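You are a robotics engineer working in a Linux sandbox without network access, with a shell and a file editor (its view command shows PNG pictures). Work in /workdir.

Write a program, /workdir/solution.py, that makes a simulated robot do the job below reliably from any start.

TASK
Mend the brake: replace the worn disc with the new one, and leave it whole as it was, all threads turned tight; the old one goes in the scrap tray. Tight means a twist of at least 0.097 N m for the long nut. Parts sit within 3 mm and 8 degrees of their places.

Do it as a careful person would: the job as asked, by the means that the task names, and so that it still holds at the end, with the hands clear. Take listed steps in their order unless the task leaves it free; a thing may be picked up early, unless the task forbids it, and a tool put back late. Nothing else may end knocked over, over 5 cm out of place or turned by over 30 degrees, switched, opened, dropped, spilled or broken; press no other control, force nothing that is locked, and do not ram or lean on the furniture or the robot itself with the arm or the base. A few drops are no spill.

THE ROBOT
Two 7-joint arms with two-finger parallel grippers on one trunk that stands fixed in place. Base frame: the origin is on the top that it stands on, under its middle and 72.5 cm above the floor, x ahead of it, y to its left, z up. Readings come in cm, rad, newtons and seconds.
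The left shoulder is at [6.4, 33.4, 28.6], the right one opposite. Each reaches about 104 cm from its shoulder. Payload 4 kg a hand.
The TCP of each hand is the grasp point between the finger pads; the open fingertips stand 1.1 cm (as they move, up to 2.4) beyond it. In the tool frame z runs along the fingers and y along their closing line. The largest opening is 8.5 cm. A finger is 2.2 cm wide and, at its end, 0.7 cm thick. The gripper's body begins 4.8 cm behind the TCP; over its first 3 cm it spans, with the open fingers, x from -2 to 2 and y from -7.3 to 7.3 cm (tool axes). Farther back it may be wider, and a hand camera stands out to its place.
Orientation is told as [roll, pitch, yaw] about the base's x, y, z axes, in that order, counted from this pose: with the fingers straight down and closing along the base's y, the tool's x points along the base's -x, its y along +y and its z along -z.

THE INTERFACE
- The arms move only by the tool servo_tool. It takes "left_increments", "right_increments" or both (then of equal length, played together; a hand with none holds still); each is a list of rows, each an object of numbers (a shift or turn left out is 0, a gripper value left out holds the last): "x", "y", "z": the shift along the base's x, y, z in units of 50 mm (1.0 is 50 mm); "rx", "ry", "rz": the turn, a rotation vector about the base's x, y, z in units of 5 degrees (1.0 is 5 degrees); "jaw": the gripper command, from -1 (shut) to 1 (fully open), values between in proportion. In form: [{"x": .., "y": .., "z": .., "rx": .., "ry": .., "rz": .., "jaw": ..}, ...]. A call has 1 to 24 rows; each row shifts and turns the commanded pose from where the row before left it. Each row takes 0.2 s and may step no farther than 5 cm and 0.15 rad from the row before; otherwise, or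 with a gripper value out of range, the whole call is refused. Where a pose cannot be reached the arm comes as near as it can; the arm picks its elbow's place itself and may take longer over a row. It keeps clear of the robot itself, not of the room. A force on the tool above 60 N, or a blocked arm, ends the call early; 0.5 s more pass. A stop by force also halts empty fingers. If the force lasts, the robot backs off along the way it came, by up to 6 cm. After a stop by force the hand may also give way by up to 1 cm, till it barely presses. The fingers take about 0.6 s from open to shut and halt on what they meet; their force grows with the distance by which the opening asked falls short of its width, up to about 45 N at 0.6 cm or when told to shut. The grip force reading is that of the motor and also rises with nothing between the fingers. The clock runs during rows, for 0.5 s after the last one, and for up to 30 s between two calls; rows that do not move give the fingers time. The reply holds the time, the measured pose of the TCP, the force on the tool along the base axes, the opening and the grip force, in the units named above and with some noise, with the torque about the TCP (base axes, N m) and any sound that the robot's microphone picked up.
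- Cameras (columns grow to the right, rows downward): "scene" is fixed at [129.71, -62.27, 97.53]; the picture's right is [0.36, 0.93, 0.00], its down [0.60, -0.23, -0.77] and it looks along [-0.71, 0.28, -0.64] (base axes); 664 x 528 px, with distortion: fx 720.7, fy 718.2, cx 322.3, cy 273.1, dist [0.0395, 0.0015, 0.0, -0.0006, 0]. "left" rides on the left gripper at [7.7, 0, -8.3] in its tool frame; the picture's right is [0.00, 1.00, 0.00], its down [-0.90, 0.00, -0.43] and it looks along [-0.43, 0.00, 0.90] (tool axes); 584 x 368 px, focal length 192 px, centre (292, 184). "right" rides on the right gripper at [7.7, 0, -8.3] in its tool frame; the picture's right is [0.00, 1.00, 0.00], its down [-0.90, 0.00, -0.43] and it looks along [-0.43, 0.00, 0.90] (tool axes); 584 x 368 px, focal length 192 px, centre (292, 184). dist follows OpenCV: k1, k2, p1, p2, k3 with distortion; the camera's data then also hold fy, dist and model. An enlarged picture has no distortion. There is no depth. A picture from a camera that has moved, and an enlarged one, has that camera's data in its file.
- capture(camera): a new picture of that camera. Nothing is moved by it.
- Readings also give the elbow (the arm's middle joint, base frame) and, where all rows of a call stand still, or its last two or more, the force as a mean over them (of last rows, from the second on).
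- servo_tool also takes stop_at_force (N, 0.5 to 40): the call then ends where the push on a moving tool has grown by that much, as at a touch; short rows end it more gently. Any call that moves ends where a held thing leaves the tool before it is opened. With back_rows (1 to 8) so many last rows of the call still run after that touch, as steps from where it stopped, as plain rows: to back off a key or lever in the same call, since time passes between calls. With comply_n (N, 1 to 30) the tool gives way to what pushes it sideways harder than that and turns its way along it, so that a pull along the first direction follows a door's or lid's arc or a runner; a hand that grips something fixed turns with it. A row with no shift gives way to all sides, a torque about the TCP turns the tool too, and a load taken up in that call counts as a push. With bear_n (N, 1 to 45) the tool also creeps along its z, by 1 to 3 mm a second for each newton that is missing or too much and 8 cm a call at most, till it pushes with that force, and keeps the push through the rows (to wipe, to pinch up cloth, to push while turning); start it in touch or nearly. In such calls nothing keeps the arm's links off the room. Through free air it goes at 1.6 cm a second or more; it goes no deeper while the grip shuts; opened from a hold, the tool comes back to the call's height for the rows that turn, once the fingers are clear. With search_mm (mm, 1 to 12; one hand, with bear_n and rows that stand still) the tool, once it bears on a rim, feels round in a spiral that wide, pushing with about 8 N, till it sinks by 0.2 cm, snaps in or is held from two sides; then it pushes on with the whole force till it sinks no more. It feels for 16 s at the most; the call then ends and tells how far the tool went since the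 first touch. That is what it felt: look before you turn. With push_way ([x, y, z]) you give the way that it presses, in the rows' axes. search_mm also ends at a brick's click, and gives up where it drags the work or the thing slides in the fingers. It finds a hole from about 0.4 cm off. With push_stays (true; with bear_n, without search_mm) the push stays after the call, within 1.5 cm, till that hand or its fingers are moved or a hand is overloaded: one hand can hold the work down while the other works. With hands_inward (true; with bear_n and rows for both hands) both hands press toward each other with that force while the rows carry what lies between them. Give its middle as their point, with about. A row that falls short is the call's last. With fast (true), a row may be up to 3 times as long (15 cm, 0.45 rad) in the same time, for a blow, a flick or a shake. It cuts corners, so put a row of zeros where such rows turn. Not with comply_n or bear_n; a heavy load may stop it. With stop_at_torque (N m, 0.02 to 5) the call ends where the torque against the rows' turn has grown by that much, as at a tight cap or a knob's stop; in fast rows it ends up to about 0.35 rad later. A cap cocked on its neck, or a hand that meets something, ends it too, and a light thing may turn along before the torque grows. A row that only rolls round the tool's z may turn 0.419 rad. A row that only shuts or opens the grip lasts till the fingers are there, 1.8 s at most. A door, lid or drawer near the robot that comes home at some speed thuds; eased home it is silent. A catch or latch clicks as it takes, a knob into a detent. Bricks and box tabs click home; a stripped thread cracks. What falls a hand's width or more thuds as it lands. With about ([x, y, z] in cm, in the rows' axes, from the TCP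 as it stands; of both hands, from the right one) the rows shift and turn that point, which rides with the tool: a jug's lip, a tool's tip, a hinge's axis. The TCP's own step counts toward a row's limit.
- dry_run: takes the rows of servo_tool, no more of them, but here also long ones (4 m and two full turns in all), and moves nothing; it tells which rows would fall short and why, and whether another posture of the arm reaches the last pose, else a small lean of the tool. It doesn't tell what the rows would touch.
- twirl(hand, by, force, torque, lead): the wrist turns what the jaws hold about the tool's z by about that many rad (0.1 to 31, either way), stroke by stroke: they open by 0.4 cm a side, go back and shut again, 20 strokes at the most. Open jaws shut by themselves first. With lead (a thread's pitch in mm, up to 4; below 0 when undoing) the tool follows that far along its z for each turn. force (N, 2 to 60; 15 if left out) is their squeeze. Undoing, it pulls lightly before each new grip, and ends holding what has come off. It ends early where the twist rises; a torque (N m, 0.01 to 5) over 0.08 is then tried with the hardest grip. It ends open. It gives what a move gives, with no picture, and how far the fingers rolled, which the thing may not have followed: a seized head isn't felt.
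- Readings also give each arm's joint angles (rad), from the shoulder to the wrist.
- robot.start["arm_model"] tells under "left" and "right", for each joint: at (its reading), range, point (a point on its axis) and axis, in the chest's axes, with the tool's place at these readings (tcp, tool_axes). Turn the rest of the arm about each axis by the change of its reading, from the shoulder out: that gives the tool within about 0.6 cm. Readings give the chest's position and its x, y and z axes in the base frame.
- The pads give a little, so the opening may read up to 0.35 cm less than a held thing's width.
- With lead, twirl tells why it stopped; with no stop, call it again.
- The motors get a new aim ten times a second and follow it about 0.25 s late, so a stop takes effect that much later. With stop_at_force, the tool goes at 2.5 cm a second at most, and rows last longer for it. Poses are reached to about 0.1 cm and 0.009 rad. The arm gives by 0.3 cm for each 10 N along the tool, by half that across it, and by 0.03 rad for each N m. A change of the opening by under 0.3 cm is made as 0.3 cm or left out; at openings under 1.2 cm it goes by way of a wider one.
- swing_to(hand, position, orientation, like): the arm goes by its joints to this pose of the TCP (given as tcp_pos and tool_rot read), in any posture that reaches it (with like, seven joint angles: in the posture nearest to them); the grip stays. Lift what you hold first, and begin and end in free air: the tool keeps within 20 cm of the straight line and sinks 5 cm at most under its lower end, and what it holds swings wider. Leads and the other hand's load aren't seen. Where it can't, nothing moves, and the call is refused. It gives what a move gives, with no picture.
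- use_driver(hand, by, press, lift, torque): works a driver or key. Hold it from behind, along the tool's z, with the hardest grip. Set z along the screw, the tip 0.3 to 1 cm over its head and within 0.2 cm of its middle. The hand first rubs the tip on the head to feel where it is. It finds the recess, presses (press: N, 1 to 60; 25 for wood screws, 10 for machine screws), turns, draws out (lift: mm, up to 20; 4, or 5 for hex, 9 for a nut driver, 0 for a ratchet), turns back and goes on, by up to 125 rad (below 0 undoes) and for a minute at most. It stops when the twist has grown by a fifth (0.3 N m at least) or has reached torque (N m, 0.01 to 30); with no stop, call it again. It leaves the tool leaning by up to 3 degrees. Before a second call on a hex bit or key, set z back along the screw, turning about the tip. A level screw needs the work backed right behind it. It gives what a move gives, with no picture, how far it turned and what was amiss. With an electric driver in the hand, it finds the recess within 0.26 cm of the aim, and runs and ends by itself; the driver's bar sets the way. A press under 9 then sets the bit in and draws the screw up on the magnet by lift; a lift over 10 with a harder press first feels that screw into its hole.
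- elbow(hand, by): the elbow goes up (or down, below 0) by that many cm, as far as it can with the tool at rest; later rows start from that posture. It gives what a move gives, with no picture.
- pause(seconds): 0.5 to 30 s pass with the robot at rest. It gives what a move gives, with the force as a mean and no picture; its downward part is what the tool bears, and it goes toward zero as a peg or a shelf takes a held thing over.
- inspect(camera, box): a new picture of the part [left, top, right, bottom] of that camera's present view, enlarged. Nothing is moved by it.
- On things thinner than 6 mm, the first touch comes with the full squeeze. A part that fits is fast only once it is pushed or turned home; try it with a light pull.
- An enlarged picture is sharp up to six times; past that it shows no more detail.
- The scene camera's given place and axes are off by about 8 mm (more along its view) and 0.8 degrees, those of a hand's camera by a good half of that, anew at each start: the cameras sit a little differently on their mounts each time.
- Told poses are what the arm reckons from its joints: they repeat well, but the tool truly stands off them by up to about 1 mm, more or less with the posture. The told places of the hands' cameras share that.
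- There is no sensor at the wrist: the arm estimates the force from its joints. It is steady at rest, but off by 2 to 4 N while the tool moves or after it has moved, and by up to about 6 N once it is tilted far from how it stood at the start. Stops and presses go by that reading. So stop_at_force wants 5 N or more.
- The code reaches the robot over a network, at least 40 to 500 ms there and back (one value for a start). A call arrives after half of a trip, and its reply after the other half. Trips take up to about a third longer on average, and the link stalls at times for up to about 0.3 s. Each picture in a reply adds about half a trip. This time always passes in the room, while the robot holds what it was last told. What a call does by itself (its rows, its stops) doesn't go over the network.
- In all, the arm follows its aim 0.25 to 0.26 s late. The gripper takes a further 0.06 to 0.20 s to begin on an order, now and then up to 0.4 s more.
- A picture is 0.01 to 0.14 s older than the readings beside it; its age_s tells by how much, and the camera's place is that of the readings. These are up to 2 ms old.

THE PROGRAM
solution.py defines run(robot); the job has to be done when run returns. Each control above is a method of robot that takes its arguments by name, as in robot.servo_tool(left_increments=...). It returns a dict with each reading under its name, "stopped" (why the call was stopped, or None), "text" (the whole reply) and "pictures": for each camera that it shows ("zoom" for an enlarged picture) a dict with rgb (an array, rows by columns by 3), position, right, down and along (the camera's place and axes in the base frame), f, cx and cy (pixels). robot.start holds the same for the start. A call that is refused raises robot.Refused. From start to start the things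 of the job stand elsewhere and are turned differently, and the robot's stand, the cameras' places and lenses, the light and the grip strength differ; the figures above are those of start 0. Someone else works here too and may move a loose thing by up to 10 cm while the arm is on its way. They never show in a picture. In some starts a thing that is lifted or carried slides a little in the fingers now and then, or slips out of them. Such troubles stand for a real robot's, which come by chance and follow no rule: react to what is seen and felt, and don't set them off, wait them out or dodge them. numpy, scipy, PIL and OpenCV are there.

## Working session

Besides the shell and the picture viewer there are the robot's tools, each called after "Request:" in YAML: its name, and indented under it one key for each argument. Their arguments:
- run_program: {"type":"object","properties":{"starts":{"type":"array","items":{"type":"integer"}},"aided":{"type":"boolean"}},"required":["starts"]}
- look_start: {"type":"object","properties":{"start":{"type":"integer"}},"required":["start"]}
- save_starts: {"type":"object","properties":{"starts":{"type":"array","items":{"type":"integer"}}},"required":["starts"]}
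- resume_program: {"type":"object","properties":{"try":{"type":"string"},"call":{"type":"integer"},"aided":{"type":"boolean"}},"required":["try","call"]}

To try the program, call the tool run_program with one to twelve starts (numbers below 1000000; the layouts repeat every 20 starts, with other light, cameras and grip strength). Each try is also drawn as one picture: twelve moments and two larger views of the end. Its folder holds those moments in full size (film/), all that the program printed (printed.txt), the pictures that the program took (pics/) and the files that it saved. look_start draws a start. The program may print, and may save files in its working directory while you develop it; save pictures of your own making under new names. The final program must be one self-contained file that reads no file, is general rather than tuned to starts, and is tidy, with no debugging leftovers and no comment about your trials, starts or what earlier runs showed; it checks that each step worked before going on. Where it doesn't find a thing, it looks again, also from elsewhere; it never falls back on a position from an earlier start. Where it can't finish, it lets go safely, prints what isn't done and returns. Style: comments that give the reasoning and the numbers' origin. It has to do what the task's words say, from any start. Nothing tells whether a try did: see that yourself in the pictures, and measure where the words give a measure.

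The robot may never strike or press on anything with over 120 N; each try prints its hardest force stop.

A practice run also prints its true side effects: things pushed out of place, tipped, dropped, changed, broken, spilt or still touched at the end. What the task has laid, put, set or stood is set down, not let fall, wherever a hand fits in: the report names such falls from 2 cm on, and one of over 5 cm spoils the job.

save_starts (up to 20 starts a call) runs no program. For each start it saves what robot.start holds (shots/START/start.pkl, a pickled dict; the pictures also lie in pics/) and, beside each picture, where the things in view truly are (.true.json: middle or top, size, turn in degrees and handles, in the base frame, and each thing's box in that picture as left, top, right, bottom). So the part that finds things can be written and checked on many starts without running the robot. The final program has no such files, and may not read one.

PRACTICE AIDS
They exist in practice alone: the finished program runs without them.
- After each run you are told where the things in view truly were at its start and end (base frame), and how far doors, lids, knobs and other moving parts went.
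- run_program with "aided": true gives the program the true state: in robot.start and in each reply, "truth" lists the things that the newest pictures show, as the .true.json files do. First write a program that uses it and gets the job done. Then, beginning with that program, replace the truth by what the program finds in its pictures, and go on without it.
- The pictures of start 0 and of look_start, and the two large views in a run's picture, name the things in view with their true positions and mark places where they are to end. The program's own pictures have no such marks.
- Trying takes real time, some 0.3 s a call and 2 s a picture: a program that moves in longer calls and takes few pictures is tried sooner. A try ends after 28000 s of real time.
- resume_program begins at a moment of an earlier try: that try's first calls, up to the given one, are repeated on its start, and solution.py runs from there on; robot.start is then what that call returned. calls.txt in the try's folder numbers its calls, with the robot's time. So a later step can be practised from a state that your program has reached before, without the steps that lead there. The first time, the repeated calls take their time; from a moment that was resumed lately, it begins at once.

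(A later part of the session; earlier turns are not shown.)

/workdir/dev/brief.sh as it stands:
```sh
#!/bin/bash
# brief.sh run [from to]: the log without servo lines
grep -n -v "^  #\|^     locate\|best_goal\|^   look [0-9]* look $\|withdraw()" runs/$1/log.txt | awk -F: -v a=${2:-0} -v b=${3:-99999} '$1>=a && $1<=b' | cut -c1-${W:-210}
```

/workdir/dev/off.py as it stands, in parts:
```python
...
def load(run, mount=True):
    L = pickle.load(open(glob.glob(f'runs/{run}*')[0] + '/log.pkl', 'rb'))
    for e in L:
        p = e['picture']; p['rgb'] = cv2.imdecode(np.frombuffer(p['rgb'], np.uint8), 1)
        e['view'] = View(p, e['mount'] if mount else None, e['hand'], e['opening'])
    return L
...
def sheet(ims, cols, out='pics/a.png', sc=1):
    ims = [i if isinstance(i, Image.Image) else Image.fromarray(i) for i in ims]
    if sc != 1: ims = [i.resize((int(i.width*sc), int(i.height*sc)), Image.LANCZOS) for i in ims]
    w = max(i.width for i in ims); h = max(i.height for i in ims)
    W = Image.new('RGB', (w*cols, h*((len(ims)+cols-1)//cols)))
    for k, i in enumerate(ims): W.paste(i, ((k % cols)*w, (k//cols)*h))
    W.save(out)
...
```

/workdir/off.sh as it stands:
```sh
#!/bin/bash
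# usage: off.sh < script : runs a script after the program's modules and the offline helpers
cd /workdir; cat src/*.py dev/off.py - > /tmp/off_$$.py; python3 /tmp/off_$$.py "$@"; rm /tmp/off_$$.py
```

```bash
cd /workdir && sed -n 481,520p runs/029_start120/log.txt | cut -c1-330;  sed -n 585,640p runs/029_start120/log.txt | cut -c1-250; dev/brief.sh 029_start120 24 96;  dev/brief.sh 029_start120 165 213
```

```text
STEP 12 fit the hood
STATE step 269
 take_off(hood) -> None 
 best_hold(hood) -> ([64.96,0.87,0.01]@[0.0,0.1,0.1],.,[0.05,-0.09,9.56]@[120.0,-10.0,0.0]) 
  #270 1627s travel<_chaos_travel<approach n17  p[65.43,0.04,14.53] r[0.0,-0.173,2.089] F[1.1,-1.3,-1.0] o5.44 q[0.6,1.1,0.6,0.6,-0.7,1.5,-1.3]  
   look 74 look [('sleeve', (80.4, 37.0, 2.9), -33.0, 0), ('tray', (88.0, 33.0, 2.3), 0.0, 0)]
     locate ([64.96,0.85,0.01]@[0.0,0.1,0.1],0.87)
  #272 1629s go<approach<pick n1  p[65.31,0.26,12.64] r[-0.002,-0.175,2.089] F[1.3,-1.0,-0.1] o5.44 q[0.6,1.1,0.6,0.7,-0.7,1.5,-1.3]  
  #273 1630s go<approach<pick n1  p[65.28,0.33,12.43] r[0.005,-0.178,2.096] F[1.8,-1.9,-1.3] o5.44 q[0.6,1.1,0.6,0.7,-0.7,1.5,-1.3]  
  #274 1631s go<approach<pick n1  p[65.3,0.33,12.53] r[-0.002,-0.173,2.098] F[2.2,-2.3,-0.7] o5.44 q[0.6,1.1,0.6,0.7,-0.7,1.5,-1.3]  
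  #275 1634s lower<approach<pick n9 {'stop_at_force': 6.0} p[65.08,0.75,9.52] r[-0.002,-0.173,2.098] F[1.6,-1.2,-0.7] o5.44 q[0.6,1.1,0.6,0.7,-0.7,1.4,-1.3]  
  #276 1636s jaw<pick<take n1  p[65.08,0.73,9.52] r[-0.002,-0.173,2.098] F[1.8,-2.2,0.3] o3.72 q[0.6,1.1,0.6,0.7,-0.7,1.4,-1.3]  
 pick(hood) -> True 
  #277 1637s rise<lift<take n5  p[65.11,0.69,10.97] r[-0.001,-0.173,2.096] F[1.5,-2.2,-3.5] o3.72 q[0.6,1.1,0.6,0.7,-0.7,1.5,-1.3]  
   look 75 check_grasp [('hood', (65.0, 0.9, 5.8), -2.0, 0)]
 check_grasp hood 0.86/0.86 fit [-1.41,0.09,-9.41]@[-119.8,-4.8,-8.6] was [-1.47,0.0,-9.39]@[-119.8,-4.8,-8.6] 
 best_goal() -> [34.92,-18.07,9.7]@[0.0,0.0,-0.0] 
  #279 1641s travel<_chaos_travel<bring n24  p[64.98,0.72,26.09] r[-0.005,-0.173,2.089] F[2.7,-1.7,-2.3] o3.72 q[0.4,1.2,0.6,0.0,-0.7,2.0,-1.6]  ['right hand out of reach, approached as far as the arm can: row 7 (row 7: joint 4 at its end (1 is at the shoulder); short by 1.4 cm and 0.0 rad)']
  #280 1642s travel<_chaos_travel<bring n24  p[64.82,0.65,26.63] r[-0.009,-0.174,2.091] F[2.4,-2.6,-4.3] o3.72 q[0.4,1.2,0.6,0.0,-0.7,2.0,-1.6]  ['right hand out of reach, approached as far as the arm can: row 1 (row 1: joint 4 at its end (1 is at the shoulder); short by 1.7 cm and 0.0 rad)']
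 TROUBLE in put_on the hand can't get there: out of reach
STATE recover 280
  #281 1644s rise<lift<free_hand n5  p[64.72,0.64,27.28] r[-0.014,-0.173,2.091] F[1.2,-1.5,-4.5] o3.72 q[0.4,1.1,0.6,0.0,-0.8,2.0,-1.6]  ['right hand out of reach, approached as far as the arm can: row 3 (row 3: joint 4 at its end (1 is at the shoulder); short by 0.3 cm and 0.0 rad)']
   look 76 check_grasp [('hood', (64.7, 0.9, 22.0), -3.0, 1), ('sleeve', (80.4, 29.0, 2.9), -116.0, 0), ('sleeve', (88.0, 29.1, 2.9), 50.0, 0)]
 check_grasp hood 0.84/0.85 fit [-1.55,0.08,-9.46]@[-119.8,-4.9,-8.8] was [-1.47,0.0,-9.39]@[-119.8,-4.8,-8.6] 
 best_goal() -> [50.81,-9.27,0.0]@[89.8,0.0,0.0] 
  #283 1646s travel<_chaos_travel<bring n21  p[64.68,0.58,27.68] r[-0.017,-0.173,2.091] F[1.4,-1.7,-2.8] o3.72 q[0.4,1.1,0.6,0.0,-0.8,2.0,-1.6]  ['right hand out of reach, approached as far as the arm can: row 1 (row 1: joint 4 at its end (1 is at the shoulder); short by 2.0 cm and 0.0 rad)']
  #284 1647s travel<_chaos_travel<bring n21  p[64.55,0.53,28.01] r[-0.017,-0.173,2.091] F[0.3,-1.0,-3.1] o3.72 q[0.4,1.1,0.6,0.0,-0.8,2.0,-1.6]  ['right hand out of reach, approached as far as the arm can: row 1 (row 1: joint 4 at its end (1 is at the shoulder); short by 1.9 cm and 0.0 rad)']
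 TROUBLE in set_down the hand can't get there: out of reach
 TROUBLE in park the hand can't get there: out of reach
 TROUBLE in recover the hand can't get there: out of reach
STATE recover 284
  #285 1652s rise<lift<free_hand n5  p[64.46,0.39,28.86] r[-0.024,-0.182,2.091] F[2.5,-2.5,-4.5] o3.72 q[0.4,1.1,0.5,0.0,-0.7,2.0,-1.6]  ['right hand out of reach, approached as far as the arm can: row 4 (row 4: joint 4 at its end (1 is at the shoulder); short by 0.5 cm and 0.0 rad)']
   look 77 check_grasp [('hood', (64.4, 0.8, 23.7), -3.0, 1)]
 check_grasp hood 0.81/0.81 fit [-1.38,0.08,-9.34]@[-119.8,-4.8,-8.6] was [-1.47,0.0,-9.39]@[-119.8,-4.8,-8.6] 
 best_goal() -> [50.81,-9.27,0.0]@[89.8,0.0,0.0] 
  #287 1654s travel<_chaos_travel<bring n21  p[64.37,0.35,29.2] r[-0.026,-0.18,2.091] F[2.0,-1.1,-2.7] o3.72 q[0.4,1.1,0.5,0.0,-0.7,2.0,-1.6]  ['right hand out of reach, approached as far as the arm can: row 1 (row 1: joint 4 at its end (1 is at the shoulder); short by 1.7 cm and 0.0 rad)']
  #288 1656s travel<_chaos_travel<bring n20  p[64.26,0.4,29.51] r[-0.03,-0.18,2.091] F[1.0,-1.8,-3.3] o3.72 q[0.4,1.1,0.5,0.0,-0.7,2.0,-1.6]  ['right hand out of reach, approached as far as the arm can: row 1 (row 1: joint 4 at its end (1 is at the shoulder); short by 2.2 cm and 0.0 rad)']
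 TROUBLE in set_down the hand can't get there: out of reach
 TROUBLE in park the hand can't get there: out of reach
 TROUBLE in recover the hand can't get there: out of reach
 best_goal() -> [50.81,-9.27,0.0]@[89.8,0.0,0.0] 
  #315 1706s travel<_chaos_travel<bring n16  p[62.8,-3.48,40.44] r[-0.162,-0.174,2.234] F[1.3,-1.4,-1.8] o3.72 q[0.4,0.9,1.2,0.0,-1.4,2.1,-1.4]  ['right hand out of reach, approached as far as the arm can: row 3 (row 3: joint 4, 6 at its end (1 is at
  #316 1708s travel<_chaos_travel<bring n15  p[62.78,-3.99,40.58] r[-0.164,-0.176,2.258] F[2.0,-0.7,-1.9] o3.72 q[0.4,0.9,0.9,0.0,-1.2,2.1,-1.4]  ['right hand out of reach, approached as far as the arm can: row 2 (row 2: joint 4, 6 at its end (1 is a
 TROUBLE in set_down the hand can't get there: out of reach
 TROUBLE in park the hand can't get there: out of reach
 TROUBLE in recover the hand can't get there: out of reach
STATE recover 316
  #317 1709s rise<lift<free_hand n5  p[62.63,-4.04,41.0] r[-0.169,-0.176,2.26] F[1.3,-2.4,-3.3] o3.72 q[0.4,0.9,0.8,0.0,-1.1,2.1,-1.4]  ['right hand out of reach, approached as far as the arm can: row 3 (row 3: joint 4, 6 at its end (1 is at the shou
   look 85 check_grasp [('hood', (63.2, -3.3, 35.8), 5.0, 9)]
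 check_grasp hood 0.82/0.85 fit [-1.49,0.07,-9.45]@[-119.8,-4.9,-8.8] was [-1.47,0.0,-9.39]@[-119.8,-4.8,-8.6] 
 best_goal() -> [50.81,-9.27,0.0]@[89.8,0.0,0.0] 
  #319 1716s travel<_chaos_travel<bring n14  p[51.01,-9.22,20.77] r[-0.002,-0.167,-2.621] F[1.3,-1.3,-1.8] o3.72 q[0.2,0.7,-0.5,1.2,0.3,1.4,-0.2]  
   look 86 check_grasp [('hood', (50.8, -9.3, 14.8), 86.0, 0)]
 check_grasp hood 0.47/0.81 fit [-1.41,0.06,-10.15]@[-119.9,-4.8,-8.3] was [-1.47,0.0,-9.39]@[-119.8,-4.8,-8.6] CHANGED [-1.41,0.06,-10.15]@[-119.9,-4.8,-8.3]
  #321 1719s go<set_down<park n1  p[51.05,-9.07,20.18] r[-0.002,-0.167,-2.621] F[0.9,-1.6,-1.4] o3.72 q[0.2,0.7,-0.5,1.2,0.3,1.4,-0.2]  
  #322 1724s lower<set_down<park n24 {'stop_at_force': 6.0} p[51.0,-9.11,11.27] r[0.003,-0.162,-2.623] F[1.9,-2.1,-2.9] o3.72 q[0.2,0.8,-0.5,1.3,0.3,1.2,-0.2]  
  #323 1726s lower<set_down<park n10 {'stop_at_force': 6.0} p[51.13,-9.11,10.26] r[0.003,-0.162,-2.623] F[1.4,-1.2,-3.2] o3.72 q[0.3,0.8,-0.4,1.4,0.3,1.2,-0.2] stopped in row 5 (right hand): the force on the tool changed by as much as was asked; the 
  #324 1728s lower<set_down<park n9 {'stop_at_force': 6.0} p[51.09,-9.08,10.27] r[0.003,-0.162,-2.623] F[2.7,-1.5,-3.3] o3.72 q[0.3,0.8,-0.4,1.4,0.3,1.2,-0.2] stopped in row 3 (right hand): the force on the tool changed by as much as was asked; the c
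  #325 1729s jaw<let_go<set_down n1  p[51.11,-9.08,10.3] r[0.003,-0.162,-2.623] F[2.0,-1.8,-1.5] o5.36 q[0.3,0.8,-0.4,1.4,0.3,1.2,-0.2]  
  #326 1731s go<let_go<set_down n6  p[51.74,-8.69,15.2] r[0.004,-0.161,-2.623] F[0.8,-2.0,-1.4] o5.36 q[0.3,0.8,-0.5,1.3,0.3,1.3,-0.2]  
 set_down() -> True 
   look 87 look [('hood', (50.9, -9.1, 4.3), 86.0, 0)]
     locate ([50.93,-9.23,0.0]@[89.8,0.0,0.0],0.92)
 park() -> True 
  #328 1736s travel<_chaos_travel<withdraw n15  p[34.72,-18.33,37.93] r[-0.002,-0.004,-2.665] F[1.3,-1.6,-1.5] o5.36 q[-0.0,0.0,-0.5,1.6,0.0,1.5,-0.0]  
 withdraw() -> None 
 recover() -> None 
 take_off(hood) -> None 
 best_hold(hood) -> ([50.93,-9.23,0.0]@[89.8,0.0,0.0],.,[0.0,0.0,9.4]@[135.0,0.0,0.0]) 
  #329 1740s travel<_chaos_travel<approach n15  p[50.89,-9.23,14.32] r[-0.004,0.002,-2.358] F[1.8,-1.7,-1.0] o5.36 q[0.2,0.7,-0.5,1.5,0.4,1.0,0.0]  
   look 88 look 
     locate ([50.91,-9.25,0.0]@[89.8,0.0,0.0],0.88)
  #331 1742s go<approach<pick n1  p[50.86,-9.21,12.38] r[-0.006,0.002,-2.358] F[1.3,-2.0,-0.8] o5.36 q[0.2,0.7,-0.5,1.5,0.4,1.0,-0.0]  
  #332 1744s lower<approach<pick n8 {'stop_at_force': 6.0} p[50.82,-9.23,9.38] r[-0.004,0.002,-2.358] F[2.3,-1.4,-0.2] o5.36 q[0.2,0.8,-0.5,1.6,0.4,0.9,-0.0]  
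  #333 1746s jaw<pick<take n1  p[50.86,-9.23,9.41] r[-0.004,0.002,-2.358] F[2.7,-1.1,-0.7] o3.8 q[0.2,0.8,-0.5,1.6,0.4,0.9,-0.0]  
 pick(hood) -> True 
  #334 1748s rise<lift<take n5  p[50.84,-9.29,10.87] r[-0.004,0.002,-2.358] F[1.0,-1.6,-4.2] o3.8 q[0.2,0.7,-0.5,1.6,0.4,0.9,-0.0]  
   look 89 check_grasp [('hood', (50.9, -9.1, 5.8), 86.0, 0)]
 check_grasp hood 0.93/0.93 fit [-0.06,0.07,-9.45]@[-135.1,0.2,-0.1] was [-0.01,-0.0,-9.41]@[-135.1,0.2,-0.1] 
 best_goal() -> [34.92,-18.07,9.7]@[0.0,0.0,-0.0] 
  #336 1754s travel<_chaos_travel<bring n18  p[34.79,-18.07,28.58] r[0.0,-0.002,2.363] F[1.7,-1.8,-2.0] o3.8 q[0.2,0.1,-0.3,1.8,0.0,1.2,-1.3]  
   look 90 check_grasp [('hood', (34.9, -18.1, 23.5), -3.0, 0)]
 check_grasp hood 0.46/0.91 fit [-0.16,0.07,-9.44]@[-135.1,-0.0,-0.2] was [-0.01,0.0,-9.41]@[-135.1,0.2,-0.1] 
 best_goal() -> [34.92,-18.07,9.7]@[0.0,0.0,-0.0] 
  #338 1756s go<seat<put_on n2  p[34.78,-18.06,24.95] r[-0.009,0.0,2.363] F[1.3,-2.3,-3.1] o3.8 q[0.2,0.1,-0.3,1.9,0.0,1.1,-1.3]  
  #339 1757s go<seat<put_on n1  p[34.9,-18.09,25.01] r[-0.002,0.005,2.354] F[0.9,-1.4,-2.0] o3.8 q[0.2,0.1,-0.3,1.9,0.0,1.1,-1.3]  
  #340 1763s lower<seat<put_on n24 {'stop_at_force': 6.0} p[34.91,-18.05,19.28] r[-0.005,0.002,2.355] F[3.3,1.3,-2.2] o3.8 q[0.2,0.2,-0.3,2.1,0.1,0.9,-1.3] stopped in row 24 (right hand): the force on the tool changed by as much as was asked; the com
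  #341 1765s lower<seat<put_on n5 {'stop_at_force': 6.0} p[34.9,-18.06,19.29] r[-0.007,0.002,2.353] F[1.4,0.0,-2.3] o3.8 q[0.2,0.2,-0.3,2.1,0.1,0.9,-1.3] stopped in row 4 (right hand): the force on the tool changed by as much as was asked; the comman
  #342 1768s press<seat<put_on n12 {'push_way': [0,0,-1],'bear_n': 35} p[34.94,-17.97,18.8] r[-0.002,0.004,2.356] F[-5.7,-4.3,32.5] o3.8 q[0.2,0.2,-0.3,2.1,0.1,0.9,-1.4]  ['heard: snap']
  #343 1770s jaw<let_go<put_on n1  p[34.94,-17.98,18.8] r[0.0,0.002,2.356] F[1.5,-2.9,-1.5] o5.4 q[0.2,0.2,-0.3,2.1,0.1,0.9,-1.3]  
  #344 1772s go<let_go<put_on n6  p[34.91,-18.14,22.4] r[-0.002,0.004,2.356] F[2.3,-2.0,-1.9] o5.4 q[0.2,0.2,-0.3,2.0,0.1,1.0,-1.3]  
  #345 1773s go<let_go<put_on n1  p[34.9,-17.93,23.68] r[-0.002,0.004,2.356] F[1.8,-2.0,-1.3] o5.4 q[0.2,0.1,-0.3,2.0,0.0,1.0,-1.3]  
   look 91 look [('hood', (35.0, -18.0, 14.0), -4.0, 0)]
     locate ([34.95,-18.11,9.7]@[0.0,0.0,-0.0],0.91)
 put_on(hood) -> None 
STATE finish 346
24:STEP 1 take off the hood
25: best_hold(hood) -> ([34.97,-18.11,9.7]@[0.0,0.0,0.0],.,[-0.05,-0.03,9.49]@[-150.0,5.0,0.0]) 
33: pick(hood) -> True 
35:   look 7 check_grasp [('hood', (35.0, -18.0, 20.2), 0.0, 0)]
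36: check_grasp hood 0.84/0.87 fit [0.82,0.04,-9.51]@[149.7,4.7,-2.6] was [0.83,0.0,-9.48]@[149.7,4.5,-2.6] 
38:CHAOS hood [69.99,-3.57,7.31]@[-0.2,0.0,-0.0]
40: TROUBLE in set_down the hood slipped out of the fingers
41: TROUBLE in park the hood slipped out of the fingers
42: TROUBLE in take_off the hood slipped out of the fingers
43:STATE recover 23
47:   look 8 look [('magnet', (35.0, -17.0, 13.3), 0.0, 0), ('nut', (35.0, -13.0, 14.4), 0.0, 0), ('nut', (30.7, -20.5, 14.4), 0.0, 0), ('nut', (39.3, -20.5, 14.4), 0.0, 0), ('hood', (65.0, 1.0, 4.3), -2.0, 0),
55: take_bearings(hood) -> None [64.96,0.87,0.01]@[0.0,0.1,0.1]
56: identify(hood) -> True [64.9  1.3  4.3] [64.96,0.87,0.01]@[0.0,0.1,0.1] mounted False
57: hunt(hood) -> None [64.96,0.87,0.01]@[0.0,0.1,0.1]
58: recover() -> None 
59: take_off(hood) -> None 
60:STEP 2 take off the long nut 1
62:   look 11 uncover 
67: best_hold(long nut 1) -> ([35.01,-13.12,13.35]@[2.1,0.0,0.0],.,[0.0,0.0,3.25]@[-120.0,0.0,0.0]) 
74: pick(long nut 1) -> True 
79:   look 13 check_grasp [('nut', (35.0, -13.0, 17.1), 29.0, 0)]
80: check_grasp long nut 1 0.88/0.88 fit [-0.04,0.01,-3.33]@[120.1,0.1,0.4] was [-0.0,0.0,-3.23]@[120.1,0.2,0.2] 
84:   look 14 check_grasp [('nut', (49.8, -23.3, 5.5), 119.0, 1)]
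85: check_grasp long nut 1 0.89/0.90 fit [-0.02,0.06,-2.95]@[119.9,0.8,-0.3] was [-0.0,0.0,-3.23]@[120.1,0.2,0.2] 
91: set_down() -> True 
92:   look 15 look [('nut', (49.8, -23.2, 1.0), 119.0, 0)]
94: park() -> True 
95: take_off(long nut 1) -> None 
96:STEP 3 take off the long nut 2
166:   look 25 check_grasp [('magnet', (35.0, -17.1, 17.9), -1.0, 0)]
167: check_grasp magnet 0.85/0.89 fit [0.07,0.07,-5.03]@[149.7,-0.3,0.1] was [0.02,-0.0,-4.98]@[150.0,0.0,0.0] 
169:CHAOS magnet [44.94,-25.61,18.16]@[-0.0,0.0,0.0]
171: TROUBLE in set_down the magnet slipped out of the fingers
172: TROUBLE in park the magnet slipped out of the fingers
173: TROUBLE in take_off the magnet slipped out of the fingers
174:STATE recover 96
178:   look 26 look [('magnet', (47.7, -29.5, 2.0), 114.0, 0), ('nut', (42.0, -1.0, 0.7), -34.0, 90)]
188: take_bearings(magnet) -> None [48.58,-29.18,0.02]@[-5.5,-0.0,-0.3]
189: identify(magnet) -> True [ 48.7 -29.4   1.9] [48.58,-29.18,0.02]@[-5.5,-0.0,-0.3] mounted False
190: hunt(magnet) -> None [48.58,-29.18,0.02]@[-5.5,-0.0,-0.3]
194: identify(long nut 1) -> False [ 49.8 -23.3   1. ] None mounted False
202: take_bearings(long nut 1) -> None [42.53,-0.33,0.65]@[-33.1,1.5,89.7]
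203: identify(long nut 1) -> True [42.5 -1.6  1. ] [42.53,-0.33,0.65]@[-33.1,1.5,89.7] mounted False
204: hunt(long nut 1) -> None [42.53,-0.33,0.65]@[-33.1,1.5,89.7]
209: identify(long nut 3) -> True [ 51.9 -19.4   1. ] [51.85,-19.32,0.0]@[1.0,0.0,0.0] mounted False
210: hunt(long nut 3) -> None [51.85,-19.32,0.0]@[1.0,0.0,0.0]
211: recover() -> None 
212: take_off(magnet) -> None 
213:STEP 6 put the worn disc in the scrap tray
```

```bash
cd /workdir && n=$(grep -n "CHAOS magnet" runs/029_start113/log.txt | cut -d: -f1); dev/brief.sh 029_start113 $n | head -150
```

```text
295:CHAOS magnet [43.28,-9.38,14.54]@[19.4,-0.0,0.1]
297: TROUBLE in put_on the magnet slipped out of the fingers
298:STATE recover 165
302:   look 49 look [('magnet', (41.8, 0.7, 2.0), -111.0, 180), ('nut', (47.7, -5.0, 1.0), 168.0, 0)]
313: take_bearings(magnet) -> None [42.88,0.09,4.03]@[9.2,-0.5,179.7]
314: identify(magnet) -> True [42.5  0.4  1.9] [42.88,0.09,4.03]@[9.2,-0.5,179.7] mounted False
315: hunt(magnet) -> None [42.88,0.09,4.03]@[9.2,-0.5,179.7]
320: identify(hood) -> True [ 38.4 -16.5   4.3] [38.79,-16.36,0.0]@[0.0,0.0,0.0] mounted False
321: hunt(hood) -> None [38.79,-16.36,0.0]@[0.0,0.0,0.0]
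326: identify(long nut 1) -> True [47.1 -4.3  1. ] [47.8,-5.19,0.0]@[-12.6,0.0,0.0] mounted False
327: hunt(long nut 1) -> None [47.8,-5.19,0.0]@[-12.6,0.0,0.0]
332: identify(long nut 3) -> True [37.2 -3.6  1. ] [37.11,-3.42,0.0]@[-30.1,0.0,0.0] mounted False
333: hunt(long nut 3) -> None [37.11,-3.42,0.0]@[-30.1,0.0,0.0]
334: recover() -> None 
335: take_off(magnet) -> None 
336: best_hold(magnet) -> None 
337: pick(magnet) -> False 
338: best_hold(magnet) -> ([42.88,0.09,4.03]@[9.2,-0.5,179.7],.,[0.42,0.24,0.11]@[30.0,-45.0,180.0]) 
345: pick(magnet) -> True 
347:   look 60 check_grasp [('magnet', (41.9, 0.7, 3.3), -111.0, 180)]
348: check_grasp magnet 0.87/0.87 fit [-0.31,0.06,-0.4]@[39.6,-37.5,153.0] was [-0.33,0.0,-0.37]@[39.4,-37.6,153.2] 
352:   look 61 check_grasp [('magnet', (35.1, -31.3, 9.3), 0.0, 90)]
353: check_grasp magnet 0.73/0.87 fit [-0.4,-0.07,-0.47]@[39.1,-35.2,154.0] was [-0.33,0.0,-0.37]@[39.4,-37.6,153.2] CHANGED [-0.4,-0.07,-0.47]@[39.1,-35.2,154.0]
358: set_down() -> False 
361:   look 62 check_grasp [('magnet', (27.0, -1.3, 11.1), 90.0, 89)]
362: check_grasp magnet 0.86/0.91 fit [-0.41,0.02,-0.38]@[38.6,-35.4,154.2] was [-1.5,-0.09,-1.49]@[39.1,-35.2,154.0] CHANGED [-0.39,0.02,-0.43]@[39.0,-35.3,154.1]
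367: set_down() -> False 
370:   look 63 check_grasp [('magnet', (24.0, -21.3, 10.9), 30.0, 89)]
371: check_grasp magnet 0.86/0.86 fit [-0.43,-0.06,-0.42]@[38.9,-35.2,154.2] was [-1.49,0.02,-1.45]@[39.0,-35.3,154.1] CHANGED [-0.43,-0.06,-0.42]@[38.9,-35.2,154.2]
376: set_down() -> False 
381:   look 64 check_grasp [('magnet', (77.9, -3.7, 6.7), 150.0, 179), ('sleeve', (100.4, 29.0, 2.9), -116.0, 0)]
382: check_grasp magnet 0.09/0.93 fit [-0.34,0.08,-0.46]@[38.9,-35.8,155.7] was [-1.53,-0.05,-1.44]@[38.9,-35.2,154.2] CHANGED [-0.34,0.08,-0.46]@[38.9,-35.8,155.7]
388: set_down() -> True 
389:   look 65 look [('magnet', (78.5, -2.2, 2.0), 151.0, 180)]
391: park() -> True 
392: shift(magnet) -> None 
393: best_hold(magnet) -> None 
394: pick(magnet) -> False 
395: best_hold(magnet) -> ([77.91,-3.19,3.72]@[-89.0,-0.6,-179.8],.,[0.42,0.24,0.11]@[30.0,-45.0,180.0]) 
402: pick(magnet) -> True 
404:   look 67 check_grasp [('magnet', (78.6, -2.3, 3.4), 150.0, 180), ('sleeve', (108.0, 29.1, 2.9), 50.0, 0)]
405: check_grasp magnet 0.87/0.90 fit [-0.31,0.05,-0.31]@[38.7,-37.9,154.1] was [-0.33,0.0,-0.29]@[39.6,-37.9,153.6] 
409:   look 68 check_grasp [('magnet', (39.1, -31.2, 9.5), -1.0, 91)]
410: check_grasp magnet 0.74/0.87 fit [-0.3,-0.05,-0.31]@[38.6,-36.4,154.6] was [-0.33,0.0,-0.29]@[39.6,-37.9,153.6] 
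415: set_down() -> False 
418:   look 69 check_grasp [('magnet', (27.0, -1.2, 11.0), 89.0, 91)]
419: check_grasp magnet 0.70/0.86 fit [-0.37,-0.0,-0.26]@[37.3,-36.4,155.0] was [-1.39,-0.0,-1.35]@[39.6,-37.9,153.6] CHANGED [-0.37,-0.0,-0.26]@[37.3,-36.4,155.0]
424: set_down() -> False 
428:   look 70 check_grasp [('magnet', (27.0, -26.4, 10.9), -150.0, 90)]
429: check_grasp magnet 0.72/0.94 fit [-0.2,0.06,-0.33]@[37.4,-35.3,156.1] was [-1.47,0.03,-1.28]@[37.3,-36.4,155.0] CHANGED [-0.2,0.06,-0.33]@[37.4,-35.3,156.1]
435: set_down() -> False 
440:   look 71 check_grasp [('magnet', (77.8, -4.7, 6.9), 149.0, 179)]
441: check_grasp magnet 0.06/0.90 fit [-0.22,0.09,-0.29]@[36.9,-35.6,157.4] was [-1.32,0.05,-1.33]@[37.4,-35.3,156.1] CHANGED [-0.22,0.09,-0.29]@[36.9,-35.6,157.5]
447: set_down() -> True 
448:   look 72 look [('magnet', (78.6, -3.3, 2.0), 149.0, 180)]
450: park() -> True 
451: shift(magnet) -> None 
452: best_hold(magnet) -> None 
453: pick(magnet) -> False 
454: best_hold(magnet) -> ([77.95,-4.21,3.7]@[-90.6,-0.6,-179.7],.,[0.42,0.24,0.11]@[30.0,-45.0,180.0]) 
461: pick(magnet) -> True 
463:   look 74 check_grasp [('magnet', (78.7, -3.4, 3.3), 149.0, 180)]
464: check_grasp magnet 0.86/0.87 fit [-0.39,0.08,-0.32]@[38.6,-37.8,154.1] was [-0.37,0.0,-0.36]@[38.8,-38.0,153.7] 
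468:   look 75 check_grasp [('magnet', (39.1, -31.4, 9.5), -1.0, 90)]
469: check_grasp magnet 0.70/0.83 fit [-0.32,-0.07,-0.28]@[38.0,-35.8,154.5] was [-0.37,0.0,-0.36]@[38.8,-38.0,153.7] CHANGED [-0.32,-0.07,-0.28]@[38.0,-35.8,154.5]
474: set_down() -> False 
477:   look 76 check_grasp [('magnet', (24.0, -19.3, 11.0), 30.0, 89)]
478: check_grasp magnet 0.90/0.90 fit [-0.38,-0.07,-0.3]@[37.9,-35.7,154.6] was [-1.42,-0.07,-1.3]@[38.0,-35.8,154.5] CHANGED [-0.38,-0.07,-0.3]@[37.9,-35.7,154.6]
483: set_down() -> False 
486:   look 77 check_grasp [('magnet', (26.8, -1.2, 11.0), 90.0, 90)]
487: check_grasp magnet 0.81/0.87 fit [-0.38,-0.01,-0.21]@[37.0,-34.8,155.5] was [-1.48,-0.07,-1.32]@[37.9,-35.7,154.6] CHANGED [-0.38,-0.01,-0.28]@[37.9,-35.7,154.6]
492: set_down() -> False 
497:   look 78 check_grasp [('magnet', (77.7, -4.6, 6.6), 119.0, 180)]
498: check_grasp magnet 0.04/0.94 fit [-0.29,0.02,-0.32]@[37.6,-36.2,156.3] was [-1.48,-0.01,-1.3]@[37.9,-35.7,154.6] CHANGED [-0.29,0.02,-0.32]@[37.6,-36.2,156.3]
504: set_down() -> True 
507: park() -> True 
508: shift(magnet) -> None 
509: best_hold(magnet) -> None 
510: pick(magnet) -> False 
511: best_hold(magnet) -> ([77.97,-4.26,3.74]@[-120.4,-0.8,-179.2],.,[0.42,0.24,0.11]@[30.0,-45.0,180.0]) 
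518: pick(magnet) -> True 
520:   look 81 check_grasp [('magnet', (79.0, -3.8, 3.4), 119.0, 180)]
521: check_grasp magnet 0.87/0.87 fit [-0.36,0.04,-0.35]@[38.8,-37.9,154.1] was [-0.34,0.0,-0.33]@[38.9,-37.9,154.0] 
525:   look 82 check_grasp [('magnet', (39.2, -31.3, 9.6), -1.0, 90)]
526: check_grasp magnet 0.72/0.83 fit [-0.31,-0.12,-0.32]@[38.1,-35.9,155.6] was [-0.34,0.0,-0.33]@[38.9,-37.9,154.0] 
531: set_down() -> False 
534:   look 83 check_grasp [('magnet', (24.0, -19.3, 10.9), 29.0, 91)]
535: check_grasp magnet 0.71/0.87 fit [-0.32,-0.1,-0.26]@[37.7,-36.1,155.7] was [-1.41,0.01,-1.38]@[38.9,-37.9,154.0] CHANGED [-0.32,-0.09,-0.26]@[37.6,-35.9,155.4]
540: set_down() -> False 
543:   look 84 check_grasp [('magnet', (26.8, -1.3, 11.0), 89.0, 91)]
544: check_grasp magnet 0.78/0.81 fit [-0.33,0.05,-0.26]@[36.5,-34.2,155.8] was [-1.43,-0.08,-1.27]@[37.6,-35.9,155.4] CHANGED [-0.36,0.03,-0.28]@[37.5,-35.9,155.4]
549: set_down() -> False 
554:   look 85 check_grasp [('magnet', (77.6, -4.5, 6.8), 119.0, 179)]
555: check_grasp magnet 0.08/0.91 fit [-0.32,0.06,-0.37]@[37.4,-36.1,156.2] was [-1.47,0.02,-1.29]@[37.5,-35.9,155.4] CHANGED [-0.32,0.06,-0.37]@[37.3,-36.1,156.2]
561: set_down() -> True 
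564: park() -> True 
565: shift(magnet) -> None 
566: best_hold(magnet) -> None 
567: pick(magnet) -> False 
568: best_hold(magnet) -> ([77.88,-4.31,3.77]@[-120.6,-0.8,-179.2],.,[0.42,0.24,0.11]@[30.0,-45.0,180.0]) 
575: pick(magnet) -> True 
577:   look 88 check_grasp [('magnet', (78.9, -3.8, 3.5), 119.0, 180)]
578: check_grasp magnet 0.90/0.90 fit [-0.32,0.06,-0.34]@[38.8,-38.1,153.7] was [-0.37,0.0,-0.32]@[38.8,-38.1,153.6] 
582:   look 89 check_grasp [('magnet', (39.2, -31.3, 9.7), -1.0, 90)]
583: check_grasp magnet 0.72/0.79 fit [-0.24,-0.11,-0.27]@[37.5,-36.3,155.3] was [-0.37,0.0,-0.32]@[38.8,-38.1,153.6] 
588: set_down() -> False 
591:   look 90 check_grasp [('magnet', (24.0, -19.2, 11.0), 29.0, 91)]
592: check_grasp magnet 0.80/0.90 fit [-0.27,-0.08,-0.25]@[37.8,-36.3,155.2] was [-1.43,0.0,-1.38]@[38.8,-38.1,153.6] CHANGED [-0.32,-0.07,-0.25]@[38.8,-38.0,153.7]
597: set_down() -> False 
600:   look 91 check_grasp [('magnet', (26.8, -1.3, 10.9), 89.0, 91)]
601: check_grasp magnet 0.75/0.87 fit [-0.34,0.06,-0.26]@[37.5,-38.1,153.6] was [-1.37,-0.07,-1.31]@[38.8,-38.0,153.7] CHANGED [-0.34,0.06,-0.26]@[37.5,-38.1,153.6]
606: set_down() -> False 
611:   look 92 check_grasp [('magnet', (77.7, -4.5, 6.7), 119.0, 178)]
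612: check_grasp magnet 0.09/0.91 fit [-0.24,0.05,-0.33]@[38.0,-36.9,154.4] was [-1.4,0.08,-1.33]@[37.5,-38.1,153.6] CHANGED [-0.25,0.05,-0.33]@[38.0,-37.0,154.4]
618: set_down() -> True 
619:   look 93 look [('magnet', (79.0, -3.8, 2.0), 119.0, 180)]
621: park() -> True 
622: shift(magnet) -> None 
623: best_hold(magnet) -> None 
624: pick(magnet) -> False 
625: best_hold(magnet) -> ([78.0,-4.3,3.73]@[-121.1,-0.7,-179.3],.,[0.42,0.24,0.11]@[30.0,-45.0,180.0]) 
632: pick(magnet) -> True 
634:   look 95 check_grasp [('magnet', (79.0, -3.8, 3.5), 119.0, 180)]
635: check_grasp magnet 0.91/0.91 fit [-0.33,0.06,-0.3]@[39.4,-37.6,153.1] was [-0.35,0.0,-0.3]@[39.3,-37.7,153.1] 
639:   look 96 check_grasp [('magnet', (39.1, -31.3, 9.7), -1.0, 91)]
640: check_grasp magnet 0.81/0.90 fit [-0.31,-0.08,-0.26]@[37.9,-35.9,154.6] was [-0.35,0.0,-0.3]@[39.3,-37.7,153.1] 
645: set_down() -> False 
649:   look 97 check_grasp [('magnet', (26.8, -26.3, 10.8), -151.0, 91)]
650: check_grasp magnet 0.71/0.91 fit [-0.19,0.05,-0.28]@[38.5,-35.5,155.0] was [-1.41,-0.01,-1.37]@[39.3,-37.7,153.1] CHANGED [-0.19,0.05,-0.28]@[38.5,-35.5,155.0]
655: set_down() -> False 
659:   look 98 check_grasp [('magnet', (27.0, -1.1, 10.9), 89.0, 89)]
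660: check_grasp magnet 0.62/0.86 fit [-0.37,0.05,-0.22]@[37.7,-36.6,153.9] was [-1.3,0.04,-1.29]@[38.5,-35.5,155.0] CHANGED [-0.37,0.05,-0.22]@[37.7,-36.6,153.9]
665: set_down() -> False 
670:   look 99 check_grasp [('magnet', (77.7, -4.4, 6.7), 120.0, 179)]
671: check_grasp magnet 0.09/0.91 fit [-0.34,0.04,-0.28]@[38.6,-36.3,154.2] was [-1.45,0.08,-1.26]@[37.7,-36.6,153.9] CHANGED [-0.34,0.04,-0.28]@[38.5,-36.1,154.4]
677: set_down() -> True 
678:   look 100 look [('magnet', (78.9, -3.8, 2.0), 119.0, 180)]
680: park() -> True 
681: shift(magnet) -> None 
682: best_hold(magnet) -> None 
683: pick(magnet) -> False 
684: best_hold(magnet) -> ([77.91,-4.29,3.72]@[-120.5,-0.8,-179.3],.,[0.42,0.24,0.11]@[30.0,-45.0,180.0]) 
691: pick(magnet) -> True 
693:   look 102 check_grasp 
694: check_grasp magnet 0.91/0.97 fit [-0.38,0.07,-0.3]@[38.8,-37.7,153.8] was [-0.34,0.0,-0.29]@[39.6,-37.9,153.2] 
698:   look 103 check_grasp [('magnet', (39.1, -31.4, 9.5), -1.0, 91)]
699: check_grasp magnet 0.78/0.81 fit [-0.3,-0.05,-0.23]@[37.5,-35.9,155.2] was [-0.34,-0.0,-0.29]@[39.6,-37.9,153.2] 
704: set_down() -> False 
707:   look 104 check_grasp [('magnet', (24.0, -19.2, 11.0), 29.0, 90)]
708: check_grasp magnet 0.61/0.90 fit [-0.35,-0.09,-0.17]@[38.3,-36.2,154.6] was [-1.39,-0.01,-1.37]@[39.6,-37.9,153.2] CHANGED [-0.35,-0.09,-0.17]@[38.3,-36.2,154.6]
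```

```bash
cd /workdir && sed -n 349,377p runs/029_start113/log.txt | cut -c1-280;  ./off.sh <<'E'
L=load('029_start113'); sheet([L[k]['view'].rgb for k in (60,61,62,63)],2)
E
```

```text
 best_goal() -> [34.93,-33.27,3.8]@[-180.0,-59.8,90.0] 
  #190 911s travel<_chaos_travel<bring n24  p[32.44,-20.06,17.44] r[0.005,-0.155,-2.958] F[1.4,0.1,-6.8] o7.6 q[0.3,0.3,-0.1,2.0,-0.0,1.0,-0.2]  
  #191 915s travel<_chaos_travel<bring n16  p[34.98,-33.3,11.04] r[0.002,-0.782,1.572] F[1.3,-1.1,-4.7] o7.6 q[-0.5,0.6,0.3,2.1,-0.8,1.2,-0.2]  
   look 61 check_grasp [('magnet', (35.1, -31.3, 9.3), 0.0, 90)]
 check_grasp magnet 0.73/0.87 fit [-0.4,-0.07,-0.47]@[39.1,-35.2,154.0] was [-0.33,0.0,-0.37]@[39.4,-37.6,153.2] CHANGED [-0.4,-0.07,-0.47]@[39.1,-35.2,154.0]
  #193 917s go<set_down<park n1  p[34.92,-33.33,10.54] r[0.021,-0.822,1.569] F[0.7,-0.5,-4.3] o7.6 q[-0.5,0.7,0.3,2.1,-0.8,1.2,-0.2]  
  #194 920s lower<set_down<park n24 {'stop_at_force': 6.0} p[34.95,-33.32,6.44] r[0.019,-0.82,1.569] F[0.2,-1.5,-3.1] o7.6 q[-0.5,0.8,0.2,2.1,-0.9,1.1,-0.1] stopped in row 14 (right hand): the force on the tool changed by as much as was asked; the commanded pose now lies on th 
  #195 921s lower<set_down<park n14 {'stop_at_force': 6.0} p[34.95,-33.29,6.44] r[0.019,-0.82,1.569] F[0.4,-1.3,-2.8] o7.6 q[-0.5,0.8,0.2,2.1,-0.9,1.1,-0.1] stopped in row 3 (right hand): the force on the tool changed by as much as was asked; the commanded pose now lies on the 
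  #196 923s rise<set_down<park n7  p[34.95,-33.29,10.57] r[0.023,-0.827,1.565] F[0.6,-1.5,-5.4] o7.6 q[-0.5,0.7,0.3,2.1,-0.8,1.2,-0.2]  
 set_down() -> False 
 best_goal() -> [28.88,-1.32,3.8]@[-90.0,-59.0,90.0] 
  #197 928s travel<_chaos_travel<bring n20  p[29.01,-1.4,12.58] r[0.002,-0.831,-3.13] F[0.5,-0.2,-6.3] o7.6 q[0.5,0.9,-0.2,1.4,-0.3,1.5,-0.5]  
   look 62 check_grasp [('magnet', (27.0, -1.3, 11.1), 90.0, 89)]
 check_grasp magnet 0.86/0.91 fit [-0.41,0.02,-0.38]@[38.6,-35.4,154.2] was [-1.5,-0.09,-1.49]@[39.1,-35.2,154.0] CHANGED [-0.39,0.02,-0.43]@[39.0,-35.3,154.1]
  #199 929s go<set_down<park n1  p[28.98,-1.35,12.07] r[0.002,-0.831,-3.131] F[0.2,0.3,-6.2] o7.6 q[0.5,0.9,-0.2,1.4,-0.3,1.5,-0.5]  
  #200 933s lower<set_down<park n24 {'stop_at_force': 6.0} p[28.98,-1.36,6.39] r[0.002,-0.831,-3.13] F[0.7,0.0,-4.8] o7.6 q[0.5,1.0,-0.2,1.4,-0.3,1.4,-0.5] stopped in row 18 (right hand): the force on the tool changed by as much as was asked; the commanded pose now lies on th 
  #201 934s lower<set_down<park n14 {'stop_at_force': 6.0} p[28.98,-1.36,6.39] r[0.002,-0.829,-3.129] F[0.9,0.1,-4.7] o7.6 q[0.5,1.0,-0.2,1.4,-0.3,1.4,-0.5] stopped in row 3 (right hand): the force on the tool changed by as much as was asked; the commanded pose now lies on the 
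  #202 936s rise<set_down<park n8  p[29.01,-1.34,12.13] r[0.002,-0.829,-3.129] F[1.4,0.6,-8.2] o7.6 q[0.5,0.9,-0.2,1.4,-0.3,1.5,-0.5]  
 set_down() -> False 
 best_goal() -> [24.9,-23.01,3.8]@[-150.0,-59.1,90.0] 
  #203 940s travel<_chaos_travel<bring n14  p[24.85,-23.07,12.59] r[0.0,-0.825,2.11] F[1.8,0.1,-7.1] o7.6 q[-0.2,0.6,0.1,2.3,-0.6,1.1,-0.2]  
   look 63 check_grasp [('magnet', (24.0, -21.3, 10.9), 30.0, 89)]
 check_grasp magnet 0.86/0.86 fit [-0.43,-0.06,-0.42]@[38.9,-35.2,154.2] was [-1.49,0.02,-1.45]@[39.0,-35.3,154.1] CHANGED [-0.43,-0.06,-0.42]@[38.9,-35.2,154.2]
  #205 941s go<set_down<park n1  p[24.84,-23.06,12.12] r[0.0,-0.827,2.108] F[1.7,0.0,-5.4] o7.6 q[-0.2,0.6,0.1,2.3,-0.6,1.1,-0.2]  
  #206 945s lower<set_down<park n24 {'stop_at_force': 6.0} p[24.85,-23.02,6.51] r[-0.002,-0.829,2.112] F[0.7,-0.6,-4.6] o7.6 q[-0.3,0.8,0.1,2.3,-0.7,0.9,-0.0] stopped in row 18 (right hand): the force on the tool changed by as much as was asked; the commanded pose now lies on th 
  #207 946s lower<set_down<park n14 {'stop_at_force': 6.0} p[24.85,-23.09,6.49] r[-0.005,-0.829,2.114] F[0.7,-1.9,-3.5] o7.6 q[-0.3,0.8,0.1,2.3,-0.7,0.9,-0.0] stopped in row 3 (right hand): the force on the tool changed by as much as was asked; the commanded pose now lies on the 
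  #208 948s rise<set_down<park n8  p[24.85,-23.1,12.06] r[-0.004,-0.827,2.112] F[0.3,0.6,-6.6] o7.6 q[-0.2,0.6,0.1,2.3,-0.6,1.1,-0.2]  
 set_down() -> False 
 best_goal() -> None 
```

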